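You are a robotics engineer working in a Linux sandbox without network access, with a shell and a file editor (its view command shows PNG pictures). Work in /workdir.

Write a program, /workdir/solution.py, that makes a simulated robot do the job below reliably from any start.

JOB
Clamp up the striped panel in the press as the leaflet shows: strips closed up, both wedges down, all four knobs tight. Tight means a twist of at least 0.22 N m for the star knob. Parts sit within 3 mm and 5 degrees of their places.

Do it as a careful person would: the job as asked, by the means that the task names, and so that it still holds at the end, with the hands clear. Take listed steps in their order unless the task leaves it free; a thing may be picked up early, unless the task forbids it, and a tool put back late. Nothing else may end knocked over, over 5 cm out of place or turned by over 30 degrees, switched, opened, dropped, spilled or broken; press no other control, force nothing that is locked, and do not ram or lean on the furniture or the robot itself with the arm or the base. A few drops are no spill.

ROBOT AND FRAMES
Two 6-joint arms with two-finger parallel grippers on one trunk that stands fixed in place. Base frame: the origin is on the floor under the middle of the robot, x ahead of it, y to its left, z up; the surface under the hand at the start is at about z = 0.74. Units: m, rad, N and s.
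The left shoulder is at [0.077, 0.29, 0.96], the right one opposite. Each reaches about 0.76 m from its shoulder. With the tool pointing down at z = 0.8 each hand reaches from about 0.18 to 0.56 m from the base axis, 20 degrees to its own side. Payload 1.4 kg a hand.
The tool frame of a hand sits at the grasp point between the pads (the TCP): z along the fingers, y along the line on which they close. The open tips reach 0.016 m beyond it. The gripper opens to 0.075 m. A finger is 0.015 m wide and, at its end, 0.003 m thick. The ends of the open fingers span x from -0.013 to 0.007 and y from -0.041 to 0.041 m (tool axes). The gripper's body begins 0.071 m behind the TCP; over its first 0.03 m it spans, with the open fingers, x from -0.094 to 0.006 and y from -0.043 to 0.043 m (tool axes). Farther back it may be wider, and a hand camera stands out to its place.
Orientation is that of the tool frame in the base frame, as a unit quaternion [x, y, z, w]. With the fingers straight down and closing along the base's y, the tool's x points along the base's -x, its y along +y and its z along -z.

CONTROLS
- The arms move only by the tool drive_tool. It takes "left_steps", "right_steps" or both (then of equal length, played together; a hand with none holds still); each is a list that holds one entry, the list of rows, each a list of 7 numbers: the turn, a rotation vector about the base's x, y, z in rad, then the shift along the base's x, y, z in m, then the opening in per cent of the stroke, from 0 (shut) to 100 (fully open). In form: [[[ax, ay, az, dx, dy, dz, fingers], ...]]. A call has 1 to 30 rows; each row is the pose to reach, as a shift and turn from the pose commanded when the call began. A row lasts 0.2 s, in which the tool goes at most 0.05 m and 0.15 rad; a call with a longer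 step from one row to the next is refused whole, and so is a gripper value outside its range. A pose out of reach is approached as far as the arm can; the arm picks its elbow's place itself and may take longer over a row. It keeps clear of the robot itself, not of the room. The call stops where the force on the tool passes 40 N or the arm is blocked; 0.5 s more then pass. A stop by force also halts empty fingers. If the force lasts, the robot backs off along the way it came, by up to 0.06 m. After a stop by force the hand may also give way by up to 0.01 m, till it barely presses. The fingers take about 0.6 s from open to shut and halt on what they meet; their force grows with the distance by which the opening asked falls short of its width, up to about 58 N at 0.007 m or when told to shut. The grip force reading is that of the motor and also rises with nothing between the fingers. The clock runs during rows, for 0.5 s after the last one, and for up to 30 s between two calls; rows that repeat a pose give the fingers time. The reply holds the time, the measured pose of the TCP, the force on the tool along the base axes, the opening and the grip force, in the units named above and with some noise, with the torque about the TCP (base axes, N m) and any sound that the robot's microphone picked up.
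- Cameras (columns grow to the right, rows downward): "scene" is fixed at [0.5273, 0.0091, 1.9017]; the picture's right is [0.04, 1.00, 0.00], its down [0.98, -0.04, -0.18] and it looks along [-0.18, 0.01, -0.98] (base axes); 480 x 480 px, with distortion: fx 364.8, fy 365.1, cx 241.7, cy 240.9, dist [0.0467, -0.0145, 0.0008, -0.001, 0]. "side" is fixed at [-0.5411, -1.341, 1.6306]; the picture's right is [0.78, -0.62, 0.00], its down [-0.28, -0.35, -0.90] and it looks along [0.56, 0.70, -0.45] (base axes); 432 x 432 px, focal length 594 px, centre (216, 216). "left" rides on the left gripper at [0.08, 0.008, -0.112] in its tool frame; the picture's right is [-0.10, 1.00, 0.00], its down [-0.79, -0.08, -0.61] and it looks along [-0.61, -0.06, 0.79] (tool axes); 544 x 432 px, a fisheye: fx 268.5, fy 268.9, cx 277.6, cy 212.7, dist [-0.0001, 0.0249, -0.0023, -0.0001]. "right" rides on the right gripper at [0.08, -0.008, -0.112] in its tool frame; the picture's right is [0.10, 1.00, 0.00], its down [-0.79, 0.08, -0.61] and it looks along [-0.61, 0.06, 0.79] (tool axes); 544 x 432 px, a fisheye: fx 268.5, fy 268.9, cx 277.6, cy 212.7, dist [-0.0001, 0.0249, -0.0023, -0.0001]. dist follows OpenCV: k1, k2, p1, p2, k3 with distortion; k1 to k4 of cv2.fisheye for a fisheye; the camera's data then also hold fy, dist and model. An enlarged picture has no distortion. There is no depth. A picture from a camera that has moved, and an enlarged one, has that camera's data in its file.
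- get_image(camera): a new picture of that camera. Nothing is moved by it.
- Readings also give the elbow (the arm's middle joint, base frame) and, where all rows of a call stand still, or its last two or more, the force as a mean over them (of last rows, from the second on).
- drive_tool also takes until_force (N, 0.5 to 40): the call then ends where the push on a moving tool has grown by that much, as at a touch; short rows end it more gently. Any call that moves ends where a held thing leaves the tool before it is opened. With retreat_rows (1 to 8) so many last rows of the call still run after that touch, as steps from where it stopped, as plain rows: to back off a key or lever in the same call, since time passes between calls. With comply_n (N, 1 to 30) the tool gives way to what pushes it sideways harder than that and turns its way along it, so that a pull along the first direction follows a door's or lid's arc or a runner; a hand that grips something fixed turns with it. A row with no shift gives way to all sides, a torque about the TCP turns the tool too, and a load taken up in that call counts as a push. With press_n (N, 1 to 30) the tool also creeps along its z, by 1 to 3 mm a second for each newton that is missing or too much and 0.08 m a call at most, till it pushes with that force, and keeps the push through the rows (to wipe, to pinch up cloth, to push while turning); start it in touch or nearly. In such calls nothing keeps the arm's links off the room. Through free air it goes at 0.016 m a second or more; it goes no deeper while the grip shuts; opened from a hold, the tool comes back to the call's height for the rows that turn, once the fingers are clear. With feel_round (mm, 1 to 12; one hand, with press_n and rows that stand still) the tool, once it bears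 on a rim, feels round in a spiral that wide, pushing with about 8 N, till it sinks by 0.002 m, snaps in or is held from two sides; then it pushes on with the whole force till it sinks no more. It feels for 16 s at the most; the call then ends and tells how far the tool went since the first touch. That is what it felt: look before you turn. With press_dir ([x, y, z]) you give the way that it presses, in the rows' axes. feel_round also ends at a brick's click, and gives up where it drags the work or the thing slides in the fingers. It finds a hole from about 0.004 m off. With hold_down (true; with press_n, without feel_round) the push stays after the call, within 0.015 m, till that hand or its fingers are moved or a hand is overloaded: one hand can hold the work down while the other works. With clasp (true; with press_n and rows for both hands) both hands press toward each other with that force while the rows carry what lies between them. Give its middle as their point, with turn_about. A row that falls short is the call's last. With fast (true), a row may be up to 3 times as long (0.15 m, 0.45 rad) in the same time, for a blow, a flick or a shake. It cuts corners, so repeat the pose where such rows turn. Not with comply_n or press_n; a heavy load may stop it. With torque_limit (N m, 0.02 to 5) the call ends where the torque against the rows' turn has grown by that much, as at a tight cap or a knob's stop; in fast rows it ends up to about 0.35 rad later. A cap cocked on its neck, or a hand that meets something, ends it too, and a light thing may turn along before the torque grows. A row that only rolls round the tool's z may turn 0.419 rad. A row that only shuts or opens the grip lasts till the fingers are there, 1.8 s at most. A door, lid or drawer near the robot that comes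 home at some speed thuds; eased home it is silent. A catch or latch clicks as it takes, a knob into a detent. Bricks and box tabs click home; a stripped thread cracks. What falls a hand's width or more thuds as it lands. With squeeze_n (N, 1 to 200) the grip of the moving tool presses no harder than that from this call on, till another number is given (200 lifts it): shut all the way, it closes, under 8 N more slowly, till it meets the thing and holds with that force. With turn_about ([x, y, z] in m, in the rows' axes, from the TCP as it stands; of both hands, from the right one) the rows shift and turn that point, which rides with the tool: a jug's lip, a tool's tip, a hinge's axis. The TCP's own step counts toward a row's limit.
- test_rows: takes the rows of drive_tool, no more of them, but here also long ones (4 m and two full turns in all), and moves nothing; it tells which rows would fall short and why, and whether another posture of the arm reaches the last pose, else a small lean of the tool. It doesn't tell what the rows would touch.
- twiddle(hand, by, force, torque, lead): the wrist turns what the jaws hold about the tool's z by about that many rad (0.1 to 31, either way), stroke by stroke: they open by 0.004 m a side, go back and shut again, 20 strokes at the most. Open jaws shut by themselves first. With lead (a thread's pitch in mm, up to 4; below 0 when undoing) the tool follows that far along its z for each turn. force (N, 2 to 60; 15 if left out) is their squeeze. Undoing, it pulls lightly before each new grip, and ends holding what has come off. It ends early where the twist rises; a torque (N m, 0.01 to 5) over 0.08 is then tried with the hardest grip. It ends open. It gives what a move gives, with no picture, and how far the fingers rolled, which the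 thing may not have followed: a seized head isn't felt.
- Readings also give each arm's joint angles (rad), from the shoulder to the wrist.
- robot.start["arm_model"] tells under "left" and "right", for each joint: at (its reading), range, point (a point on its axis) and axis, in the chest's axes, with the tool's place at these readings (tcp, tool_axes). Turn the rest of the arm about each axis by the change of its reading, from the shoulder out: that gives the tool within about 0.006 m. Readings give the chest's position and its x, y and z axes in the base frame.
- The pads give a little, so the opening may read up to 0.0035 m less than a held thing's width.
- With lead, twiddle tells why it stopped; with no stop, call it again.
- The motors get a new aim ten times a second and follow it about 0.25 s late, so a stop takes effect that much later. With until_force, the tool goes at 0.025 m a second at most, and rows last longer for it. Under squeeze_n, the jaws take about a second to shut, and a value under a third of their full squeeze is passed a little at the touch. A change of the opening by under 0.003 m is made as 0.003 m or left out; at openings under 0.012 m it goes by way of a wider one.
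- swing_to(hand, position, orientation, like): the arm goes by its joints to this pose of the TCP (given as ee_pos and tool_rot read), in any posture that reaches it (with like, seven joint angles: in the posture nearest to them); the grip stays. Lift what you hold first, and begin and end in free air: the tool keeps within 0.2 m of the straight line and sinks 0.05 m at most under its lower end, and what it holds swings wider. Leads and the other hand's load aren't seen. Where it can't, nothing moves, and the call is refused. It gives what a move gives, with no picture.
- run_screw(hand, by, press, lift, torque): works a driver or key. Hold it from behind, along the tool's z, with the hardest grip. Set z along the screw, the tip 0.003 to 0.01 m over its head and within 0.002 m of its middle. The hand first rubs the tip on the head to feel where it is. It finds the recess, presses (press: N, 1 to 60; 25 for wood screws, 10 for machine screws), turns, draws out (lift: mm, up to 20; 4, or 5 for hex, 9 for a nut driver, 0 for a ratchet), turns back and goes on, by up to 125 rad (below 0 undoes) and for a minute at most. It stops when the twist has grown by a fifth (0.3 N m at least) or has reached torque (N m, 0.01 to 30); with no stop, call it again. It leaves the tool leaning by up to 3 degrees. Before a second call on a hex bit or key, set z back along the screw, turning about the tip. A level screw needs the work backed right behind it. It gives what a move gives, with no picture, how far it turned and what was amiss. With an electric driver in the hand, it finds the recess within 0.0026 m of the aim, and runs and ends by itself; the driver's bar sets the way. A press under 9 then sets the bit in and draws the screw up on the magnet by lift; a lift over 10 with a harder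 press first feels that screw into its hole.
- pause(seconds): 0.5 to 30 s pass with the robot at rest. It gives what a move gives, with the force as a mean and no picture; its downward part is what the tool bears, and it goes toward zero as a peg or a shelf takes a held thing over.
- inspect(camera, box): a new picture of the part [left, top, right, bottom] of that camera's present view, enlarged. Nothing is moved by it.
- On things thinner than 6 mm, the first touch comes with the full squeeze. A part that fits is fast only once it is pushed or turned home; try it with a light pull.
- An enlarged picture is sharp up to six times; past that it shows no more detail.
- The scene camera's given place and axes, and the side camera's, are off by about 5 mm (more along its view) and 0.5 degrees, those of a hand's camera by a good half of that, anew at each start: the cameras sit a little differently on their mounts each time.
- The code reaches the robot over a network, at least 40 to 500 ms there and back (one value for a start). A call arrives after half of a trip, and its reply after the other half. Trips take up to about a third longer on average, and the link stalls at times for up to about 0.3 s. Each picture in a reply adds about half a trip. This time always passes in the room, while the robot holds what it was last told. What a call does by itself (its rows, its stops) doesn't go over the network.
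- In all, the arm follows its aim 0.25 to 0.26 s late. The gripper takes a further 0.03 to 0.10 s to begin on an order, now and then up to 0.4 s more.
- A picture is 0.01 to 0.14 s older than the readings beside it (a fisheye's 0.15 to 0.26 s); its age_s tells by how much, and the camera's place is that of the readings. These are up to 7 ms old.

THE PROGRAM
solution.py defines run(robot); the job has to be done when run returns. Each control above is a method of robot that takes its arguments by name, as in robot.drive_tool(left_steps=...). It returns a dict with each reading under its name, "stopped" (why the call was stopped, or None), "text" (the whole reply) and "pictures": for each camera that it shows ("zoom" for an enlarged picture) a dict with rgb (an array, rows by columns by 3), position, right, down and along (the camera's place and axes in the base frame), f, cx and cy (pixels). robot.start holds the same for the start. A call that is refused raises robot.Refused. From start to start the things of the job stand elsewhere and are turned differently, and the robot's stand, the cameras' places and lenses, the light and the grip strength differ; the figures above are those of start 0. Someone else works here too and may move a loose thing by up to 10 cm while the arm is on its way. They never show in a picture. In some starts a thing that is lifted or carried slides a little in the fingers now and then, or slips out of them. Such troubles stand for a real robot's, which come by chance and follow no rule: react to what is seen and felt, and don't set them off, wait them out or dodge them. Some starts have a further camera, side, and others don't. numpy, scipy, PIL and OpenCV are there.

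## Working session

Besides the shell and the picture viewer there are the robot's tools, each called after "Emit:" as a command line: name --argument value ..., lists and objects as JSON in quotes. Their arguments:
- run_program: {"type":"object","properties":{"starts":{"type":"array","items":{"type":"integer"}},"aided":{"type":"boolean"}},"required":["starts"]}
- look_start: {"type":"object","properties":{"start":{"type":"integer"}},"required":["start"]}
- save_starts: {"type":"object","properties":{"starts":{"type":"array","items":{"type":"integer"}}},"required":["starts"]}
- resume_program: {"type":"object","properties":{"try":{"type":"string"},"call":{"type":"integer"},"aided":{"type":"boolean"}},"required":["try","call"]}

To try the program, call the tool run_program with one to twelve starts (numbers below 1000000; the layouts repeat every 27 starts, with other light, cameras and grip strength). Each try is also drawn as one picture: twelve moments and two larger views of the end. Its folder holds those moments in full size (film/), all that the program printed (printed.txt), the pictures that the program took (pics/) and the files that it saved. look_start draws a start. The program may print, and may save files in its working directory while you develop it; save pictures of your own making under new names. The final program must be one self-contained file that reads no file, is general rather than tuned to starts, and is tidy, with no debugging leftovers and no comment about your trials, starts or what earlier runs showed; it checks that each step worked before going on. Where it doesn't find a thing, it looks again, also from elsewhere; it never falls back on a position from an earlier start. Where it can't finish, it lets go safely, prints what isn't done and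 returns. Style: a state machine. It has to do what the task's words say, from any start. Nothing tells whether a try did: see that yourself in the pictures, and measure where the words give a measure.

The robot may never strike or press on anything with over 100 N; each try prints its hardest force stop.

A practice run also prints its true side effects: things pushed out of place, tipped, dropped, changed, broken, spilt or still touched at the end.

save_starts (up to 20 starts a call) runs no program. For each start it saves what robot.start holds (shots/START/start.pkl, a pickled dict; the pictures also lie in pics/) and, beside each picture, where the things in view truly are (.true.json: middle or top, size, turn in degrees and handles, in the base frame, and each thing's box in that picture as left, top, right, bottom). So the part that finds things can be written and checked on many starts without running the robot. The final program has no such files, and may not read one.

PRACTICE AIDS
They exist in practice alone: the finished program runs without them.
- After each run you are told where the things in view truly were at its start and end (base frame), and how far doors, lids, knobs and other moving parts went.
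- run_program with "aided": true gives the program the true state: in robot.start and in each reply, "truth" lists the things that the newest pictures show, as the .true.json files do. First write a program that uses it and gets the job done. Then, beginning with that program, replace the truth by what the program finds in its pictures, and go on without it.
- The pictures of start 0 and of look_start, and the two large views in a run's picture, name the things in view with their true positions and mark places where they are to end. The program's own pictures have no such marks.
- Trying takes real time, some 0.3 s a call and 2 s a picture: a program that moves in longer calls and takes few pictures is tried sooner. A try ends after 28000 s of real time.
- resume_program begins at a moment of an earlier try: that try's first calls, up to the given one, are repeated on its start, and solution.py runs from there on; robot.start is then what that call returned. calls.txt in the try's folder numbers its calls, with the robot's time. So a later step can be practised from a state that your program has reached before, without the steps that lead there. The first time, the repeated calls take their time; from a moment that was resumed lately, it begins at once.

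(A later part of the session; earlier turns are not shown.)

```bash
cd /workdir && sed -n 620,1170p final.py
```

```text
# What the readings leave out: joint offsets, the base's and the tip's twist, a passing twist, the wrist's flex.
ERROR_MEAN = np.r_[0, 3, 3, 22, 0, 0, 6, 0, -2, 0, -15, 0, np.zeros(13)] * 1e-3
PASSING = np.r_[[0.5] * 3, [1.7] * 3] * 1e-3
ERROR_SPREAD = np.r_[np.r_[5, 7, 4, 35, 16, 30, 15, 13, 6, 7, 9, 12, 2.5, 2.5, 2.5, 6, 6, 6] * 1e-3, PASSING, 2.5e-3]

FINGER_OUTLINES = np.array([[[3.8, 0.1, 15.2], [-4.4, 0, 15.0], [-6.7, 0, 14.4], [-19.0, 0, 0.2], [-31.0, 0.7, -13.4]],
                            [[3.8, 0.1, 15.2], [6.5, 1.5, 12.4], [6.4, 2.9, 5.2], [6.7, 6.4, -15.4], [8.8, 11.2, -29.7]]]) * 1e-3
FINGER_SECTIONS = np.array([[-6, 5, 2, 16], [-13, 7, 3, 8], [-33, 7, 6.5, -15], [-80, 10, 26, -68]]) * 1e-3
TRUNK = Shape([box(-0.1, 0.165, -0.436, 0.436, 0.795, 0.857)],
              solids=[post(SHOULDER_X, s * SHOULDER_Y, 0.06, 0.857, 1.0) for s in (-1, 1)], step=0.01)
# The room that the robot itself keeps free round a hand, whatever its opening.
BULK = Shape([box(-0.095, 0.010, -0.062, 0.062, -0.085, -0.042)], step=0.01, solids=[
    np.r_[box(-0.013, 0.007, -0.047, 0.047, 0.015, 0.016), box(-0.06, 0.01, -0.062, 0.062, -0.043, -0.042)],
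    box(-0.085, -0.005, -0.045, 0.045, -0.21, -0.085), box(0.06, 0.103, -0.022, 0.022, -0.133, -0.1)])
_HANDS = {}


class Trouble(Exception):
    """A step did not go as planned."""


def hand_shape(width):
    """The gripper and its camera in the tool's frame, with the fingers' outlines as edges."""
    key = round(width, 4)
    if key not in _HANDS:
        solids = [box(-0.094, 0.010, -0.045, 0.045, -0.105, -0.066), box(-0.085, -0.005, -0.04, 0.04, -0.21, -0.105),
                  box(-0.0105, 0.0105, -0.027, 0.027, -0.023, -0.001) @ rot(0.657 * Y) + [0.08, 0, -0.1115]]
        curves = []
        for s in (-1, 1):
            sections = [[[x, s * (key / 2 + y), z] for x in (x0, x1) for y in (0, thick)] for x0, x1, thick, z in FINGER_SECTIONS]
            solids += [np.array(sections[0] + sections[1] + sections[2]), np.array(sections[2] + sections[3])]
            for outline in (FINGER_OUTLINES + [0, key / 2, 0]) * [1, s, 1]:
                curves += [line_samples(a, b, 0.001) for a, b in zip(outline, outline[1:])]
        _HANDS[key] = shape = Shape(curves=curves, solids=solids)
        shape.skin = np.r_[shape.corners, shape.P[::5]]
    return _HANDS[key]


def gravity_torque(side, q):
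    tool, points, axes = chain(side, q)
    centres = np.r_[(points[1:4] + points[2:5]) / 2, tool([[-0.044, 0, -0.09]])]
    carried = np.array([11.8, 9.8, 4.4, 9.8]) * (np.arange(6)[:, None] <= [1, 2, 3, 5])
    lever = carried @ centres - carried.sum(1)[:, None] * points
    return axes[:, 1] * lever[:, 0] - axes[:, 0] * lever[:, 1]


class Hand:
    """Moves one arm by its joints, and learns from its camera where the readings are wrong."""

    def __init__(self, robot, name):
        self.robot, self.name, self.side = robot, name, SIDE[name]
        self.mount, self.lens = MOUNT[name], View(robot.start["pictures"][name])
        self.rest = Pose((0.08, 0.47 * self.side, 1.0), tool_axes(1.45 * self.side))
        self.errors, self.cov = ERROR_MEAN.copy(), np.diag(ERROR_SPREAD ** 2)
        self.lead = USUAL_LEAD
        self.q = np.delete(robot.start[name + "_joint angles"], 2)
        self._read(robot.start)
        self.aim, self.looked_at = self.motors.copy(), self.q
        self.opening, self.parked = STROKE, False
        self.held = self.grasp = self.slip = None

    def _read(self, reply):
        q = np.delete(reply[self.name + "_joint angles"], 2)
        told = Pose(reply[self.name + "_ee_pos"], Rotation.from_quat(reply[self.name + "_tool_rot"]).as_matrix())
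        weight = np.r_[[5e3] * 3, [1e3] * 3]
        self.motors = q + np.linalg.lstsq(np.r_[jacobian(self.side, q) * weight[:, None], np.eye(6) * 2e3],
                                          np.r_[forward(self.side, q).twist_to(told) * weight, np.zeros(6)], rcond=None)[0]
        self.q = np.clip(self.q, self.motors - PLAY, self.motors + PLAY)
        self.width = reply[self.name + "_grip_width"]
        self.force, self.moment = np.array(reply[self.name + "_ft_force"]), np.array(reply[self.name + "_moment"])

    def _heed(self, reply):
        """Take the readings of a call; after a stop the robot aims at where the arm has got to."""
        self._read(reply)
        if reply["stopped"] or "is now the measured one" in reply["text"]:
            self.aim = self.motors.copy()
            raise Trouble(f"the {self.name} arm stopped: {reply['stopped']}")

    # ---- where the tool truly is

    def _model(self, errors):
        base = Pose().nudged(errors[6:12], shoulder(self.side))
        return base, Pose.of(errors[12:18] + errors[18:24]), FLEX + np.eye(6)[3] * errors[24]

    def tool_at(self, q, errors=None):
        errors = self.errors if errors is None else errors
        base, tip, flex = self._model(errors)
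        return base @ forward(self.side, q + errors[:6] + flex * gravity_torque(self.side, q)) @ tip

    @property
    def tool(self):
        return self.tool_at(self.q)

    def solve(self, pose, room=0.0):
        """The joint readings that bring the tool to this pose, or None."""
        base, tip, flex = self._model(self.errors)
        q = inverse(self.side, base.inv @ pose @ tip.inv)
        if q is not None:
            q = q - self.errors[:6]
            q = q - flex * gravity_torque(self.side, q)
        return q if joint_room(q) >= room else None

    def trunk_gap(self, q, held=None, grasp=None):
        """How near the hand, and what it holds, come to the robot's own trunk."""
        told = forward(self.side, q)
        bodies = [(BULK, told)] + ([(held.shape, told @ grasp)] if held else [])
        return min(gap_between(TRUNK, shape, pose, 0.02) for shape, pose in bodies)

    def picture(self, zoom=None):
        if zoom is None:
            return View(self.robot.get_image(camera=self.name)["pictures"][self.name])
        return View(self.robot.inspect(camera=self.name, box=zoom)["pictures"]["zoom"])

    def box_round(self, point, size):
        """The part of the camera's view, so many pixels wide, that shows the point."""
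        middle = np.clip(self.lens.pixels((self.tool @ self.mount).inv(point)), size / 2, self.lens.size - size / 2)
        return [int(a) for a in (*(middle - size / 2), *(middle + size / 2))]

    def camera_spread(self):
        """The camera's expected pose and the twists by which the errors may move it."""
        keep = np.exp(-np.linalg.norm(self.q - self.looked_at) / 0.4 - 0.1)
        fade = np.r_[np.ones(18), [keep] * 6, 1]
        self.errors, self.looked_at = self.errors * fade, self.q
        self.cov = self.cov * np.outer(fade, fade) + np.diag(np.r_[np.zeros(18), (1 - keep ** 2) * PASSING ** 2, 0])
        camera = self.tool @ self.mount
        return camera, np.array([camera.twist_to(self.tool_at(self.q, self.errors + 0.01 * e) @ self.mount) / 0.01
                                 for e in np.linalg.cholesky(self.cov).T]).T

    def learn(self, match):
        root, own = np.linalg.cholesky(self.cov), match.own
        n = len(root)
        self.errors = self.errors + root @ match.z[own][:n]
        self.cov = root @ (match.cov[own, own][:n, :n] + 1e-4 * np.eye(n)) @ root.T

    def find_fingers(self):
        """Measure the camera's place on its mount from the fingers' outlines."""
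        fingers = Item(hand_shape(self.width), Pose(), outline=True)
        match = Match([self.picture([180, 130, 376, 286])], MOUNT[self.name], loose(0.0025, 0.004), [fingers]).search(4, 2400)
        if fingers.agree > 0.6:
            self.mount = match.camera

    # ---- moving

    def settle(self):
        """Wait until the arm stands still."""
        for _ in range(5):
            before = forward(self.side, self.motors)
            self._heed(self.robot.pause(seconds=0.5))
            if np.linalg.norm(forward(self.side, self.motors).p - before.p) < 0.0006:
                return

    def park(self):
        if not self.parked:
            self.anchor(self.rest)
            self.parked = True

    def anchor(self, told):
        """Swing to a pose of the readings, which also makes the commanded pose known again."""
        turn, aim = Rotation.from_matrix(told.R).as_quat(), inverse(self.side, told)
        try:
            self._heed(self.robot.swing_to(hand=self.name, position=told.p.tolist(), orientation=turn.tolist(),
                                           like=np.insert(aim, 2, 0).tolist()))
        except self.robot.Refused as refusal:
            self.aim = self.motors.copy()
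            raise Trouble(f"the {self.name} arm cannot swing: {refusal}")
        self.aim = aim

    def _drive(self, aims, **options):
        """Command these joint angles, one a row, with more rows wherever a step is too long."""
        poses = [forward(self.side, self.aim)]
        for a, b in zip([self.aim] + aims, aims):
            step = poses[-1].twist_to(forward(self.side, b))
            n = int(max(np.linalg.norm(step[:3]) / 0.043, np.linalg.norm(step[3:]) / 0.13)) + 1
            poses += [forward(self.side, a + (b - a) * (k + 1) / n) for k in range(n)]
        fingers = float(np.clip(100 * self.opening / STROKE, 0, 100))
        self.parked = False
        for first in range(0, len(poses) - 1, 30):
            rows = [np.roll(poses[first].twist_to(pose), 3).tolist() + [fingers] for pose in poses[first + 1:first + 31]]
            reply = self.robot.drive_tool(**{self.name + "_steps": [rows]}, **options)
            self._heed(reply)
            if "out of reach" in reply["text"]:
                self.anchor(poses[first:first + 31][-1])
        self.aim = aims[-1]
        if self.aim[2] < STRETCHED:
            self.settle()

    def _give(self, q, force):
        """How far the joints' aims must lie ahead for the tool to exert this force and moment."""
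        force = np.array(force, float)
        if self.held:
            tool, weight = forward(self.side, q), self.held.weight * Z
            force += np.r_[weight, np.cross(tool.R @ self.grasp(self.held.shape.middle), weight)]
        return jacobian(self.side, q).T @ force / STIFFNESS

    def can_push(self, pose, force):
        q = self.solve(pose)
        if q is None:
            return False
        aim = q + self._give(q, force)
        return joint_room(aim) > -0.02 and self.trunk_gap(aim) > 0.005

    def follow(self, path, force=np.zeros(6), ramp=None, learn=0.25, **options):
        """Run through joint angles, leading each joint by its play and friction, and end exerting the force."""
        last, motors, aims = self.q, self.motors, []
        lead = np.clip(self.aim - motors - self._give(last, np.zeros(6)), *self.lead)
        for k, q in enumerate(path):
            moves = np.abs(q - last) > 4e-4
            ahead = np.where(moves, q + PLAY * np.sign(q - last), motors)
            lead = np.clip(lead + 5 * (ahead - motors), *self.lead)
            last, motors = np.where(moves, q, last), ahead
            aims.append(motors + lead + self._give(q, force * min((k + 1) / (ramp or len(path)), 1)))
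        self._drive(aims, **options)
        change = -learn * np.clip(self.motors - motors, -0.01, 0.01) * (self.lead == lead)
        self.lead = np.clip(self.lead + change, USUAL_LEAD - 0.006, USUAL_LEAD + 0.006)

    def line(self, start, poses, step, turn=0.08):
        """Joint angles along straight lines through the poses, or None if any is out of reach."""
        path = []
        for a, b in zip([start] + list(poses), poses):
            twist = a.twist_to(b)
            n = int(max(np.linalg.norm(twist[:3]) / step, np.linalg.norm(twist[3:]) / turn)) + 1
            path += [self.solve(a.nudged(twist * (k + 1) / n), -0.04) for k in range(n)]
        return None if any(q is None for q in path) else path

    def move(self, *poses, step=0.008, **options):
        path = self.line(self.tool, poses, step)
        if path is None:
            raise Trouble(f"the {self.name} arm cannot reach")
        self.follow(path, **options)

    def arrive(self, pose, last):
        """Go on to the pose, allowing for the miss at the last one; near full stretch the arm follows loosely."""
        for _ in range(2):
            miss = self.tool.p - last.p
            last = pose.shifted(-miss * np.clip(np.linalg.norm(miss) / 0.002 - 0.6, 0, 0.8))
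            self.move(last if self.solve(last, -0.04) is not None else pose, step=0.004)
            if np.linalg.norm(self.tool.p - pose.p) < 0.0025:
                return

    def set_opening(self, width):
        self.opening = min(width, STROKE)
        self._drive([self.aim])


# ---------------------------------------------------------------- surveying the bench

WEIGHT = {"wide ash": 1.0, "narrow ash": 0.65, "wide walnut": 0.8, "narrow walnut": 0.6, "bar": 1.0, "wedge": 0.2, "knob": 0.2}
COUNT = {"wide ash": 2, "narrow ash": 2, "wide walnut": 1, "narrow walnut": 2, "bar": 2, "wedge": 2, "knob": 4}
CELL = 0.002
# Each wood against the mat, in logarithms: its brightness, its red over green and its green over blue.
WOODS = {"ash": (0.84, 0.22, 0.06), "walnut": (0.03, 0.40, 0.04), "bar": (0.53, 0.36, 0.25)}


# The tilts toward +x, each after a spin, at which a small part comes to rest when it topples.
TOPPLED = {"wedge": [(np.pi / 2, 0), (1.416, np.pi), (np.pi / 2, np.pi / 2), (np.pi / 2, -np.pi / 2), (np.pi, 0)],
           "knob": [(np.pi / 4, np.pi / 6), (np.pi / 2, np.pi / 6), (np.pi, np.pi / 6)]}


def grounded(shape, R):
    """The pose with that turn in which the shape lies on z = 0, centred over the origin."""
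    return Pose(-(R @ shape.middle) * [1, 1, 0] - (shape.skin @ R[2]).min() * Z, R)


def rests(kind):
    """The ways in which a part can lie: as it should, and then toppled or, if it is long, on its edge."""
    turns = [rot(tilt * Y) @ rot(spin * Z) for tilt, spin in TOPPLED[kind]] if kind in TOPPLED else [rot(np.pi / 2 * X)]
    return [Pose()] + [grounded(SHAPES[kind], R) for R in turns]


RESTS = {kind: rests(kind) for kind in WEIGHT}


def all_round(place, rests, turns=8):
    """Poses on the level place for each of the rests, turned every way."""
    return [Pose.flat(*place, 2 * np.pi * k / turns) @ rest for rest in rests for k in range(turns)]


class Thing:
    def __init__(self, kind, pose, shape=None):
        self.kind, self.pose, self.shape, self.weight = kind, pose, shape or SHAPES[kind], WEIGHT.get(kind, 0)
        self.sighted = self.examined = self.groove_known = self.settled = False
        self.misses, self.stud, self.turned, self.twist, self.drag = 0, None, 0.0, 0.0, []

    @property
    def doubt(self):
        """How far off its pose may be; less once a hand's camera has sighted it."""
        return lying(0.001, 0.0003 / self.shape.radius + 0.003) * (1 if self.sighted else 2.5) if self.weight else FIXED

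    @property
    def middle(self):
        return self.pose(self.shape.middle)

    @property
    def rest(self):
        """How the thing lies: its pose in a level frame under it."""
        return min(RESTS[self.kind], key=lambda rest: (self.pose @ rest.inv).tilt)

    @property
    def toppled(self):
        return self.rest.tilt > 0

    @property
    def place(self):
        return (self.pose @ self.rest.inv).p

    @property
    def off_bench(self):
        return self.place[2] > BENCH + 0.006

    def holds(self, points):
        return np.any([depth_in(self.pose.inv(points), solid) > 0 for solid in self.shape.solids], 0)

    def gap(self, shape, pose, beyond):
        """How near another shape at that pose comes to this thing."""
        return gap_between(self.shape, shape, self.pose.inv @ pose, beyond)


def grid(reach_x, reach_y, step):
    return np.array([[x, y, 0] for x in np.arange(-reach_x, reach_x, step) for y in np.arange(-reach_y, reach_y, step)])


def sweep(view, camera, shape, poses, shifts):
    """The one of the poses, with the one of the shifts, at which the shape's edges best meet those in the picture."""
    best = (-1, None)
    for pose in poses:
        eye = pose.inv(camera.p)
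        P, T = shape.edges(eye)
        keep = np.flatnonzero(~shape.hides(P, eye))
        keep = keep[::len(keep) // 150 + 1]
        C = camera.inv(pose(P[keep]))
        tangent = np.einsum("nij,nj->ni", view.gradient(C), T[keep] @ pose.R.T @ camera.R)
        facing = np.round(np.arctan2(tangent[:, 0], -tangent[:, 1]) * 8 / np.pi).astype(int) % 8
        uv = np.round(view.pixels(C + (shifts @ camera.R)[:, None])).astype(int).clip(0, view.size - 1)
        score = np.exp(-view.edge_maps[facing, uv[..., 1], uv[..., 0]] ** 2 / 3).mean(1)
        best = max(best, (score.max(), pose.shifted(shifts[score.argmax()])), key=lambda e: e[0])
    return best[1]


def prism(outline, height):
    """An upright solid on the bench over the outline."""
    foot = outline * [1, 1, 0] + BENCH * Z
    return Shape(curves=[line_samples(a + height * Z, b + height * Z, 0.01) for a, b in zip(foot, np.roll(foot, 1, 0))],
                 solids=[np.r_[foot, foot + height * Z]])


def blur(image, sigma):
    return cv2.GaussianBlur(np.float32(image), (0, 0), sigma)


class Plan:
    """The scene camera's pictures, redrawn from straight above at one height and sorted by colour against the mat."""

    def __init__(self, views, camera, corner, height):
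        self.camera, self.corner, self.level = camera, corner, BENCH + height
        rows, columns = np.mgrid[:750, :1220]
        C = camera.inv(self.place(rows / 2 - 0.25, columns / 2 - 0.25))
        image = np.zeros(C.shape, np.float32)
        for view in views:
            uv, shown = np.float32(view.pixels(C)), view.shows(C, 1)
            image[shown] = cv2.remap(view.rgb, uv[..., 0], uv[..., 1], cv2.INTER_LINEAR)[shown]
        self.fine = np.log(image[..., :2].mean(-1) + 20)
        image = np.log(cv2.resize(image, None, fx=0.5, fy=0.5, interpolation=cv2.INTER_AREA) + 6)
        red = image[..., 0] - image[..., 1]
        mat = np.abs(red - np.percentile(red, 25)) < 0.12
        for _ in range(2):
            usual = blur(image * mat[..., None], 20) / (blur(mat, 20)[..., None] + 1e-9)
            self.colour = np.where(blur(mat, 20)[..., None] > 1e-4, image - usual, 1)
            red = self.colour[..., 0] - self.colour[..., 1]
            mat &= (np.abs(red) < 0.1) & (np.abs(self.colour[..., 1]) < 0.35)
        bright = self.colour[..., 1]
        foreign = np.maximum(np.clip((red - 0.09) / 0.12, 0, 1), np.clip((bright - 0.35) / 0.15, 0, 1))
        traits = np.stack([bright, red, self.colour[..., 1] - self.colour[..., 2]], -1)
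        likeness = np.array([1 / (1 + (((traits - wood) / [0.15, 0.1, 0.06]) ** 2).sum(-1)) ** 3 for wood in WOODS.values()])
        self.tones = dict(zip(WOODS, foreign * likeness / likeness.sum(0)), any=foreign)
        self.tones["wedge"] = foreign - self.tones["walnut"]
        self.tones["knob"] = np.maximum(foreign, np.clip(-bright / 0.3, 0, 1))
        _, labels, stats, _ = cv2.connectedComponentsWithStats(cv2.erode(np.uint8(mat), np.ones((3, 3))))
        large = np.flatnonzero(stats[1:, cv2.CC_STAT_AREA] > 3000) + 1
        outline = cv2.boxPoints(cv2.minAreaRect(np.argwhere(np.isin(labels, large))[:, ::-1].astype(np.int32)))
        self.outline = self.place(*outline.T[::-1])
        self.mat = cv2.fillConvexPoly(np.zeros(mat.shape, np.uint8), np.int32(np.round(outline)), 1) > 0
        self.known = np.zeros(mat.shape, bool)

    def place(self, row, column):
        return np.stack(np.broadcast_arrays(self.corner[0] + row * CELL, self.corner[1] + column * CELL, self.level), -1)

    def shadow(self, shape, pose, grow=0):
        """The cells that a shape covers, as the camera sees it."""
        mask = np.zeros(self.mat.shape, np.uint8)
        for piece in shape.pieces:
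            ray = pose(piece) - self.camera.p
            cells = ((self.camera.p + ray * (self.level - self.camera.p[2]) / ray[:, 2:])[:, :2] - self.corner) / CELL
            cv2.fillConvexPoly(mask, cv2.convexHull(np.int32(np.round(cells[:, ::-1] * 16))), 1, shift=4)
        return cv2.dilate(mask, cv2.getStructuringElement(cv2.MORPH_ELLIPSE, (2 * grow + 1,) * 2)) > 0

    def contrast(self, tone):
        """Positive on that tone, negative off it, and zero off the mat or under what is already known."""
        area = 0.4 * self.mat + 0.6 * cv2.dilate(np.uint8(self.mat), np.ones((19, 19)))
        return np.float32((2 * self.tones[tone] - 1) * area * ~self.known)

    def fills(self, thing):
        """How well the thing's shadow stands out from the mat, with bare mat all round."""
        inner, outer = (self.shadow(thing.shape, thing.pose, grow) for grow in (0, 3))
        own, foreign = self.contrast(thing.kind.split()[-1]), self.contrast("any")
        filled, around = np.maximum(own, foreign)[inner], (foreign if thing.kind == "wedge" else np.minimum(own, foreign))[outer & ~inner]
        return (filled.sum() / (len(filled) + 1) - around.sum() / (len(around) + 1)) / 2

    def rods(self, tone, length):
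        """Poses at which a rod of that length and tone seems to lie."""
        contrast, n = self.contrast(tone), int(length / CELL) - 2 | 1
        best, yaws = np.full(contrast.shape, -1, np.float32), np.zeros(contrast.shape)
        for yaw in np.arange(0, 180, 2):
            turn = cv2.getRotationMatrix2D((305, 187), -float(yaw), 1) + [[0, 0, 55], [0, 0, 173]]
            turned = cv2.warpAffine(contrast, turn, (720, 720))
            body, ends = cv2.blur(turned, (11, n)), cv2.blur(turned, (9, 5))
            sides = cv2.blur(turned, (3, n))
            score = (body - 0.15 * (np.roll(ends, n // 2 + 8, 0) + np.roll(ends, -n // 2 - 7, 0))
                     - 0.1 * (np.roll(sides, 13, 1) + np.roll(sides, -13, 1)))
            score = cv2.warpAffine(cv2.blur(score, (5, 5)), turn, contrast.shape[::-1], flags=cv2.WARP_INVERSE_MAP | cv2.INTER_LINEAR)
            yaws[score > best] = np.radians(yaw)
            best = np.maximum(best, score)
        return [Pose.flat(*self.place(*at)[:2], BENCH, yaws[at]) for at in self.peaks(best, 0.4, 10)]

    def lumps(self, tone, radius):
        """Places at which a round lump of that size and tone seems to lie."""
        r = np.hypot(*np.mgrid[-20:21, -20:21]) * CELL
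        inside, around = r < radius, (r > radius + 0.011) & (r < radius + 0.02)
        score = cv2.filter2D(self.contrast(tone), -1, inside / inside.sum() - 0.7 * around / around.sum())
        return [np.r_[self.place(*at)[:2], BENCH] for at in self.peaks(score, 0.6, 5)]

    def rings(self):
        """Places of a bright ring with a dark eye, as on a knob."""
        r = np.hypot(*np.mgrid[-13:14, -13:14])
        eye, bright, dark = (cv2.filter2D(self.fine, -1, zone / zone.sum()) for zone in (r < 3.3, (r > 4.4) & (r < 6), (r > 8) & (r < 13)))
        score = np.minimum(bright - eye, bright - dark) * np.kron(self.contrast("any") != 0, np.ones((2, 2)))
        places = [self.place(row / 2 - 0.25, column / 2 - 0.25) for row, column in self.peaks(score, 0.2, 8)]
        return [Pose.flat(*(place + 0.0035 * (self.camera.p - place))[:2], BENCH) for place in places]

    def strangers(self):
        """The outlines of whatever lies on the mat and is not yet known."""
        free = cv2.erode(np.uint8(self.mat & ~self.known), np.ones((7, 7)), borderValue=1)
        blobs = cv2.morphologyEx(np.uint8(self.tones["any"] > 0.5) * free, cv2.MORPH_OPEN, np.ones((5, 5)))
        return [self.place(*cv2.convexHull(contour)[:, 0].T[::-1])
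                for contour in cv2.findContours(blobs, cv2.RETR_EXTERNAL, cv2.CHAIN_APPROX_SIMPLE)[0] if cv2.contourArea(contour) > 40]

    @staticmethod
    def peaks(score, least, most):
        cells = np.argwhere((score > least) & (score >= cv2.dilate(score, np.ones((11, 11)))))
        return sorted(map(tuple, cells), key=lambda at: -score[at])[:most]


class Survey:
    """Finds the things on the bench with the scene camera."""

    def __init__(self, robot):
        self.robot, self.camera, self.views, self.mat, self.doubted = robot, None, [], None, []

    def photograph(self, press=None):
        """Take the whole picture and enlargements of the bench round the press, which is found first if need be."""
        whole = View(self.robot.get_image(camera="scene")["pictures"]["scene"])
        self.views, camera = [whole], self.camera or whole.given
        guesses = [Pose.flat(0.5, 0, BENCH, yaw) for yaw in np.radians(np.arange(-15, 16, 3))]
        pose = press.pose if press else sweep(whole, camera, SHAPES["press"], guesses, grid(0.2, 0.25, 0.005))
        for x in (-0.26, 0.05):
            for y in (-0.64, -0.345, -0.05, 0.245):
                uv = whole.pixels(camera.inv(box(x, x + 0.31, y, y + 0.295, 0, 0.02) + pose.p))
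                low, high = np.clip(uv.min(0) - 2, 0, whole.size), np.clip(uv.max(0) + 2, 0, whole.size)
                if (high - low).min() > 20:
                    self.views.append(View(self.robot.inspect(camera="scene", box=[int(a) for a in (*low, *high)])["pictures"]["zoom"]))
        return pose

    def find_press(self):
        press = Item(SHAPES["press"], self.photograph(), lying(0.004, 0.02))
        match = Match(self.views, self.views[0].given, 0.012 * np.eye(6)[:, 2:3], [press]).search()
        if press.agree < 0.6:
            raise Trouble("the press is not in view")
        self.camera = match.camera
        return Thing("press", press.pose)

    def fit(self, kind, pose, spread, others):
        """The thing of that kind that fits best near the pose, and the share of its edges that is seen there."""
        item = Item(SHAPES[kind], pose, spread)
        near = [Item(other.shape, other.pose, measured=False) for other in others if other.gap(item.shape, pose, 0.1) < 0.1]
        Match(self.views, self.camera, FIXED, [item] + near).search(2, 240)
        return Thing(kind, item.pose), item.quality * min(item.seen / 30, 1)

    def find_leaflet(self, press):
        guesses = [Pose.flat(*press.pose((0.24, 0, 0)), yaw) for yaw in np.radians(np.arange(-30, 31, 2))]
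        pose = sweep(self.views[0], self.camera, SHAPES["leaflet"], guesses, grid(0.12, 0.28, 0.005))
        item = Item(SHAPES["leaflet"], pose, lying(0.004, 0.02))
        Match(self.views[:1], self.camera, FIXED, [item]).search()
        return [Thing("leaflet", item.pose)] if item.agree > 0.5 else []

    def find_loose(self, press, placed):
        """The leaflet, the parts not yet in the press, and whatever else is on the mat; places that gave trouble count for less."""
        found = self.find_leaflet(press)
        plan = Plan(self.views, self.camera, press.pose.p[:2] - [0.27, 0.66], 0.018)
        for thing in [press] + placed + found:
            plan.known |= plan.shadow(thing.shape, thing.pose, 2)
        taken = np.zeros(plan.known.shape, bool)

        def wanted(kind):
            return sum(other.kind == kind for other in found + placed) < COUNT[kind]

        def long(shifts, turns):
            woods = {kind.split()[-1] for kind in COUNT if kind not in TOPPLED and wanted(kind)}
            rods = [(wood, pose) for wood in sorted(woods) for pose in plan.rods(wood, 0.272 if wood == "bar" else 0.24)]
            return [(kind, pose @ Pose.flat(shift, 0, 0, turn) @ rest, lying(0.004, 0.015)) for wood, pose in rods
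                    for kind in COUNT if kind.endswith(wood) and wanted(kind) for shift, turn, rest in product(shifts, turns, RESTS[kind])]

        def standing(kind):
            if kind == "knob":
                return [(kind, pose, lying(0.0015, 0.3)) for pose in plan.rings()]
            return [(kind, pose, lying(0.003, 0.2)) for place in plan.lumps(kind, 0.014)
                    for pose in all_round(place + 0.015 * (self.camera.p - place) * [1, 1, 0], [Pose()])]

        def toppled(kind):
            places = plan.lumps(kind, 0.014) + [pose.p for pose in plan.rings() if kind == "knob"]
            return [(kind, pose, lying(0.004, 0.2)) for place in places for pose in all_round(place, RESTS[kind][1:])]

        def choose(guesses, least):
            rated = []
            for kind, pose, spread in guesses:
                thing, agree = self.fit(kind, pose, spread, [press] + found)
                doubts = sum(np.linalg.norm(place - thing.place) < 0.05 for place in self.doubted)
                rated.append((agree + plan.fills(thing) - 0.1 * thing.toppled - 0.15 * doubts, thing))
            for quality, thing in sorted(rated, key=lambda e: -e[0]):
                if quality > least and wanted(thing.kind) and taken[plan.shadow(thing.shape, thing.pose)].mean() < 0.4:
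                    found.append(thing)
                    taken[plan.shadow(thing.shape, thing.pose)] = True
                    plan.known |= plan.shadow(thing.shape, thing.pose, 1)

        choose(long([0], [0]), 1.5)
        choose(long([-0.012, 0, 0.012], [-0.07, -0.035, 0, 0.035, 0.07]), 1.0)
        for kind in ("knob", "wedge"):
            choose(standing(kind), 1.5)
        choose([guess for kind in TOPPLED if wanted(kind) for guess in standing(kind) + toppled(kind)], 1.0)
        self.mat = faces(np.r_[plan.outline - Z, plan.outline + Z])
        return found + [Thing("stranger", Pose(), prism(outline, 0.12)) for outline in plan.strangers()]


# ---------------------------------------------------------------- picking and carrying

PAD = np.array([0, 0, 0.008])
LEANS = (0.15, 0.3, 0.0, 0.45, -0.15, 0.6, 0.72, -0.3, 0.84, 0.93, 0.99, 1.05, 1.11, 1.15, 1.19, 1.22)
BACK_LEANS = (-0.45, -0.6)
TILTS = (0, 0.14, -0.14, 0.28, -0.28, 0.42, -0.42)
KNOB_WIDTH, PINCH, EMPTY = 0.035, 0.023, 0.012
MEASURED = {"press", *WEIGHT}
SLIP = loose([0.002, 0.0005, 0.002], [0.02, 0.04, 0.012])
# How much wider than the thing the fingers open, the gap that the hand keeps from all else, and what that costs.
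```

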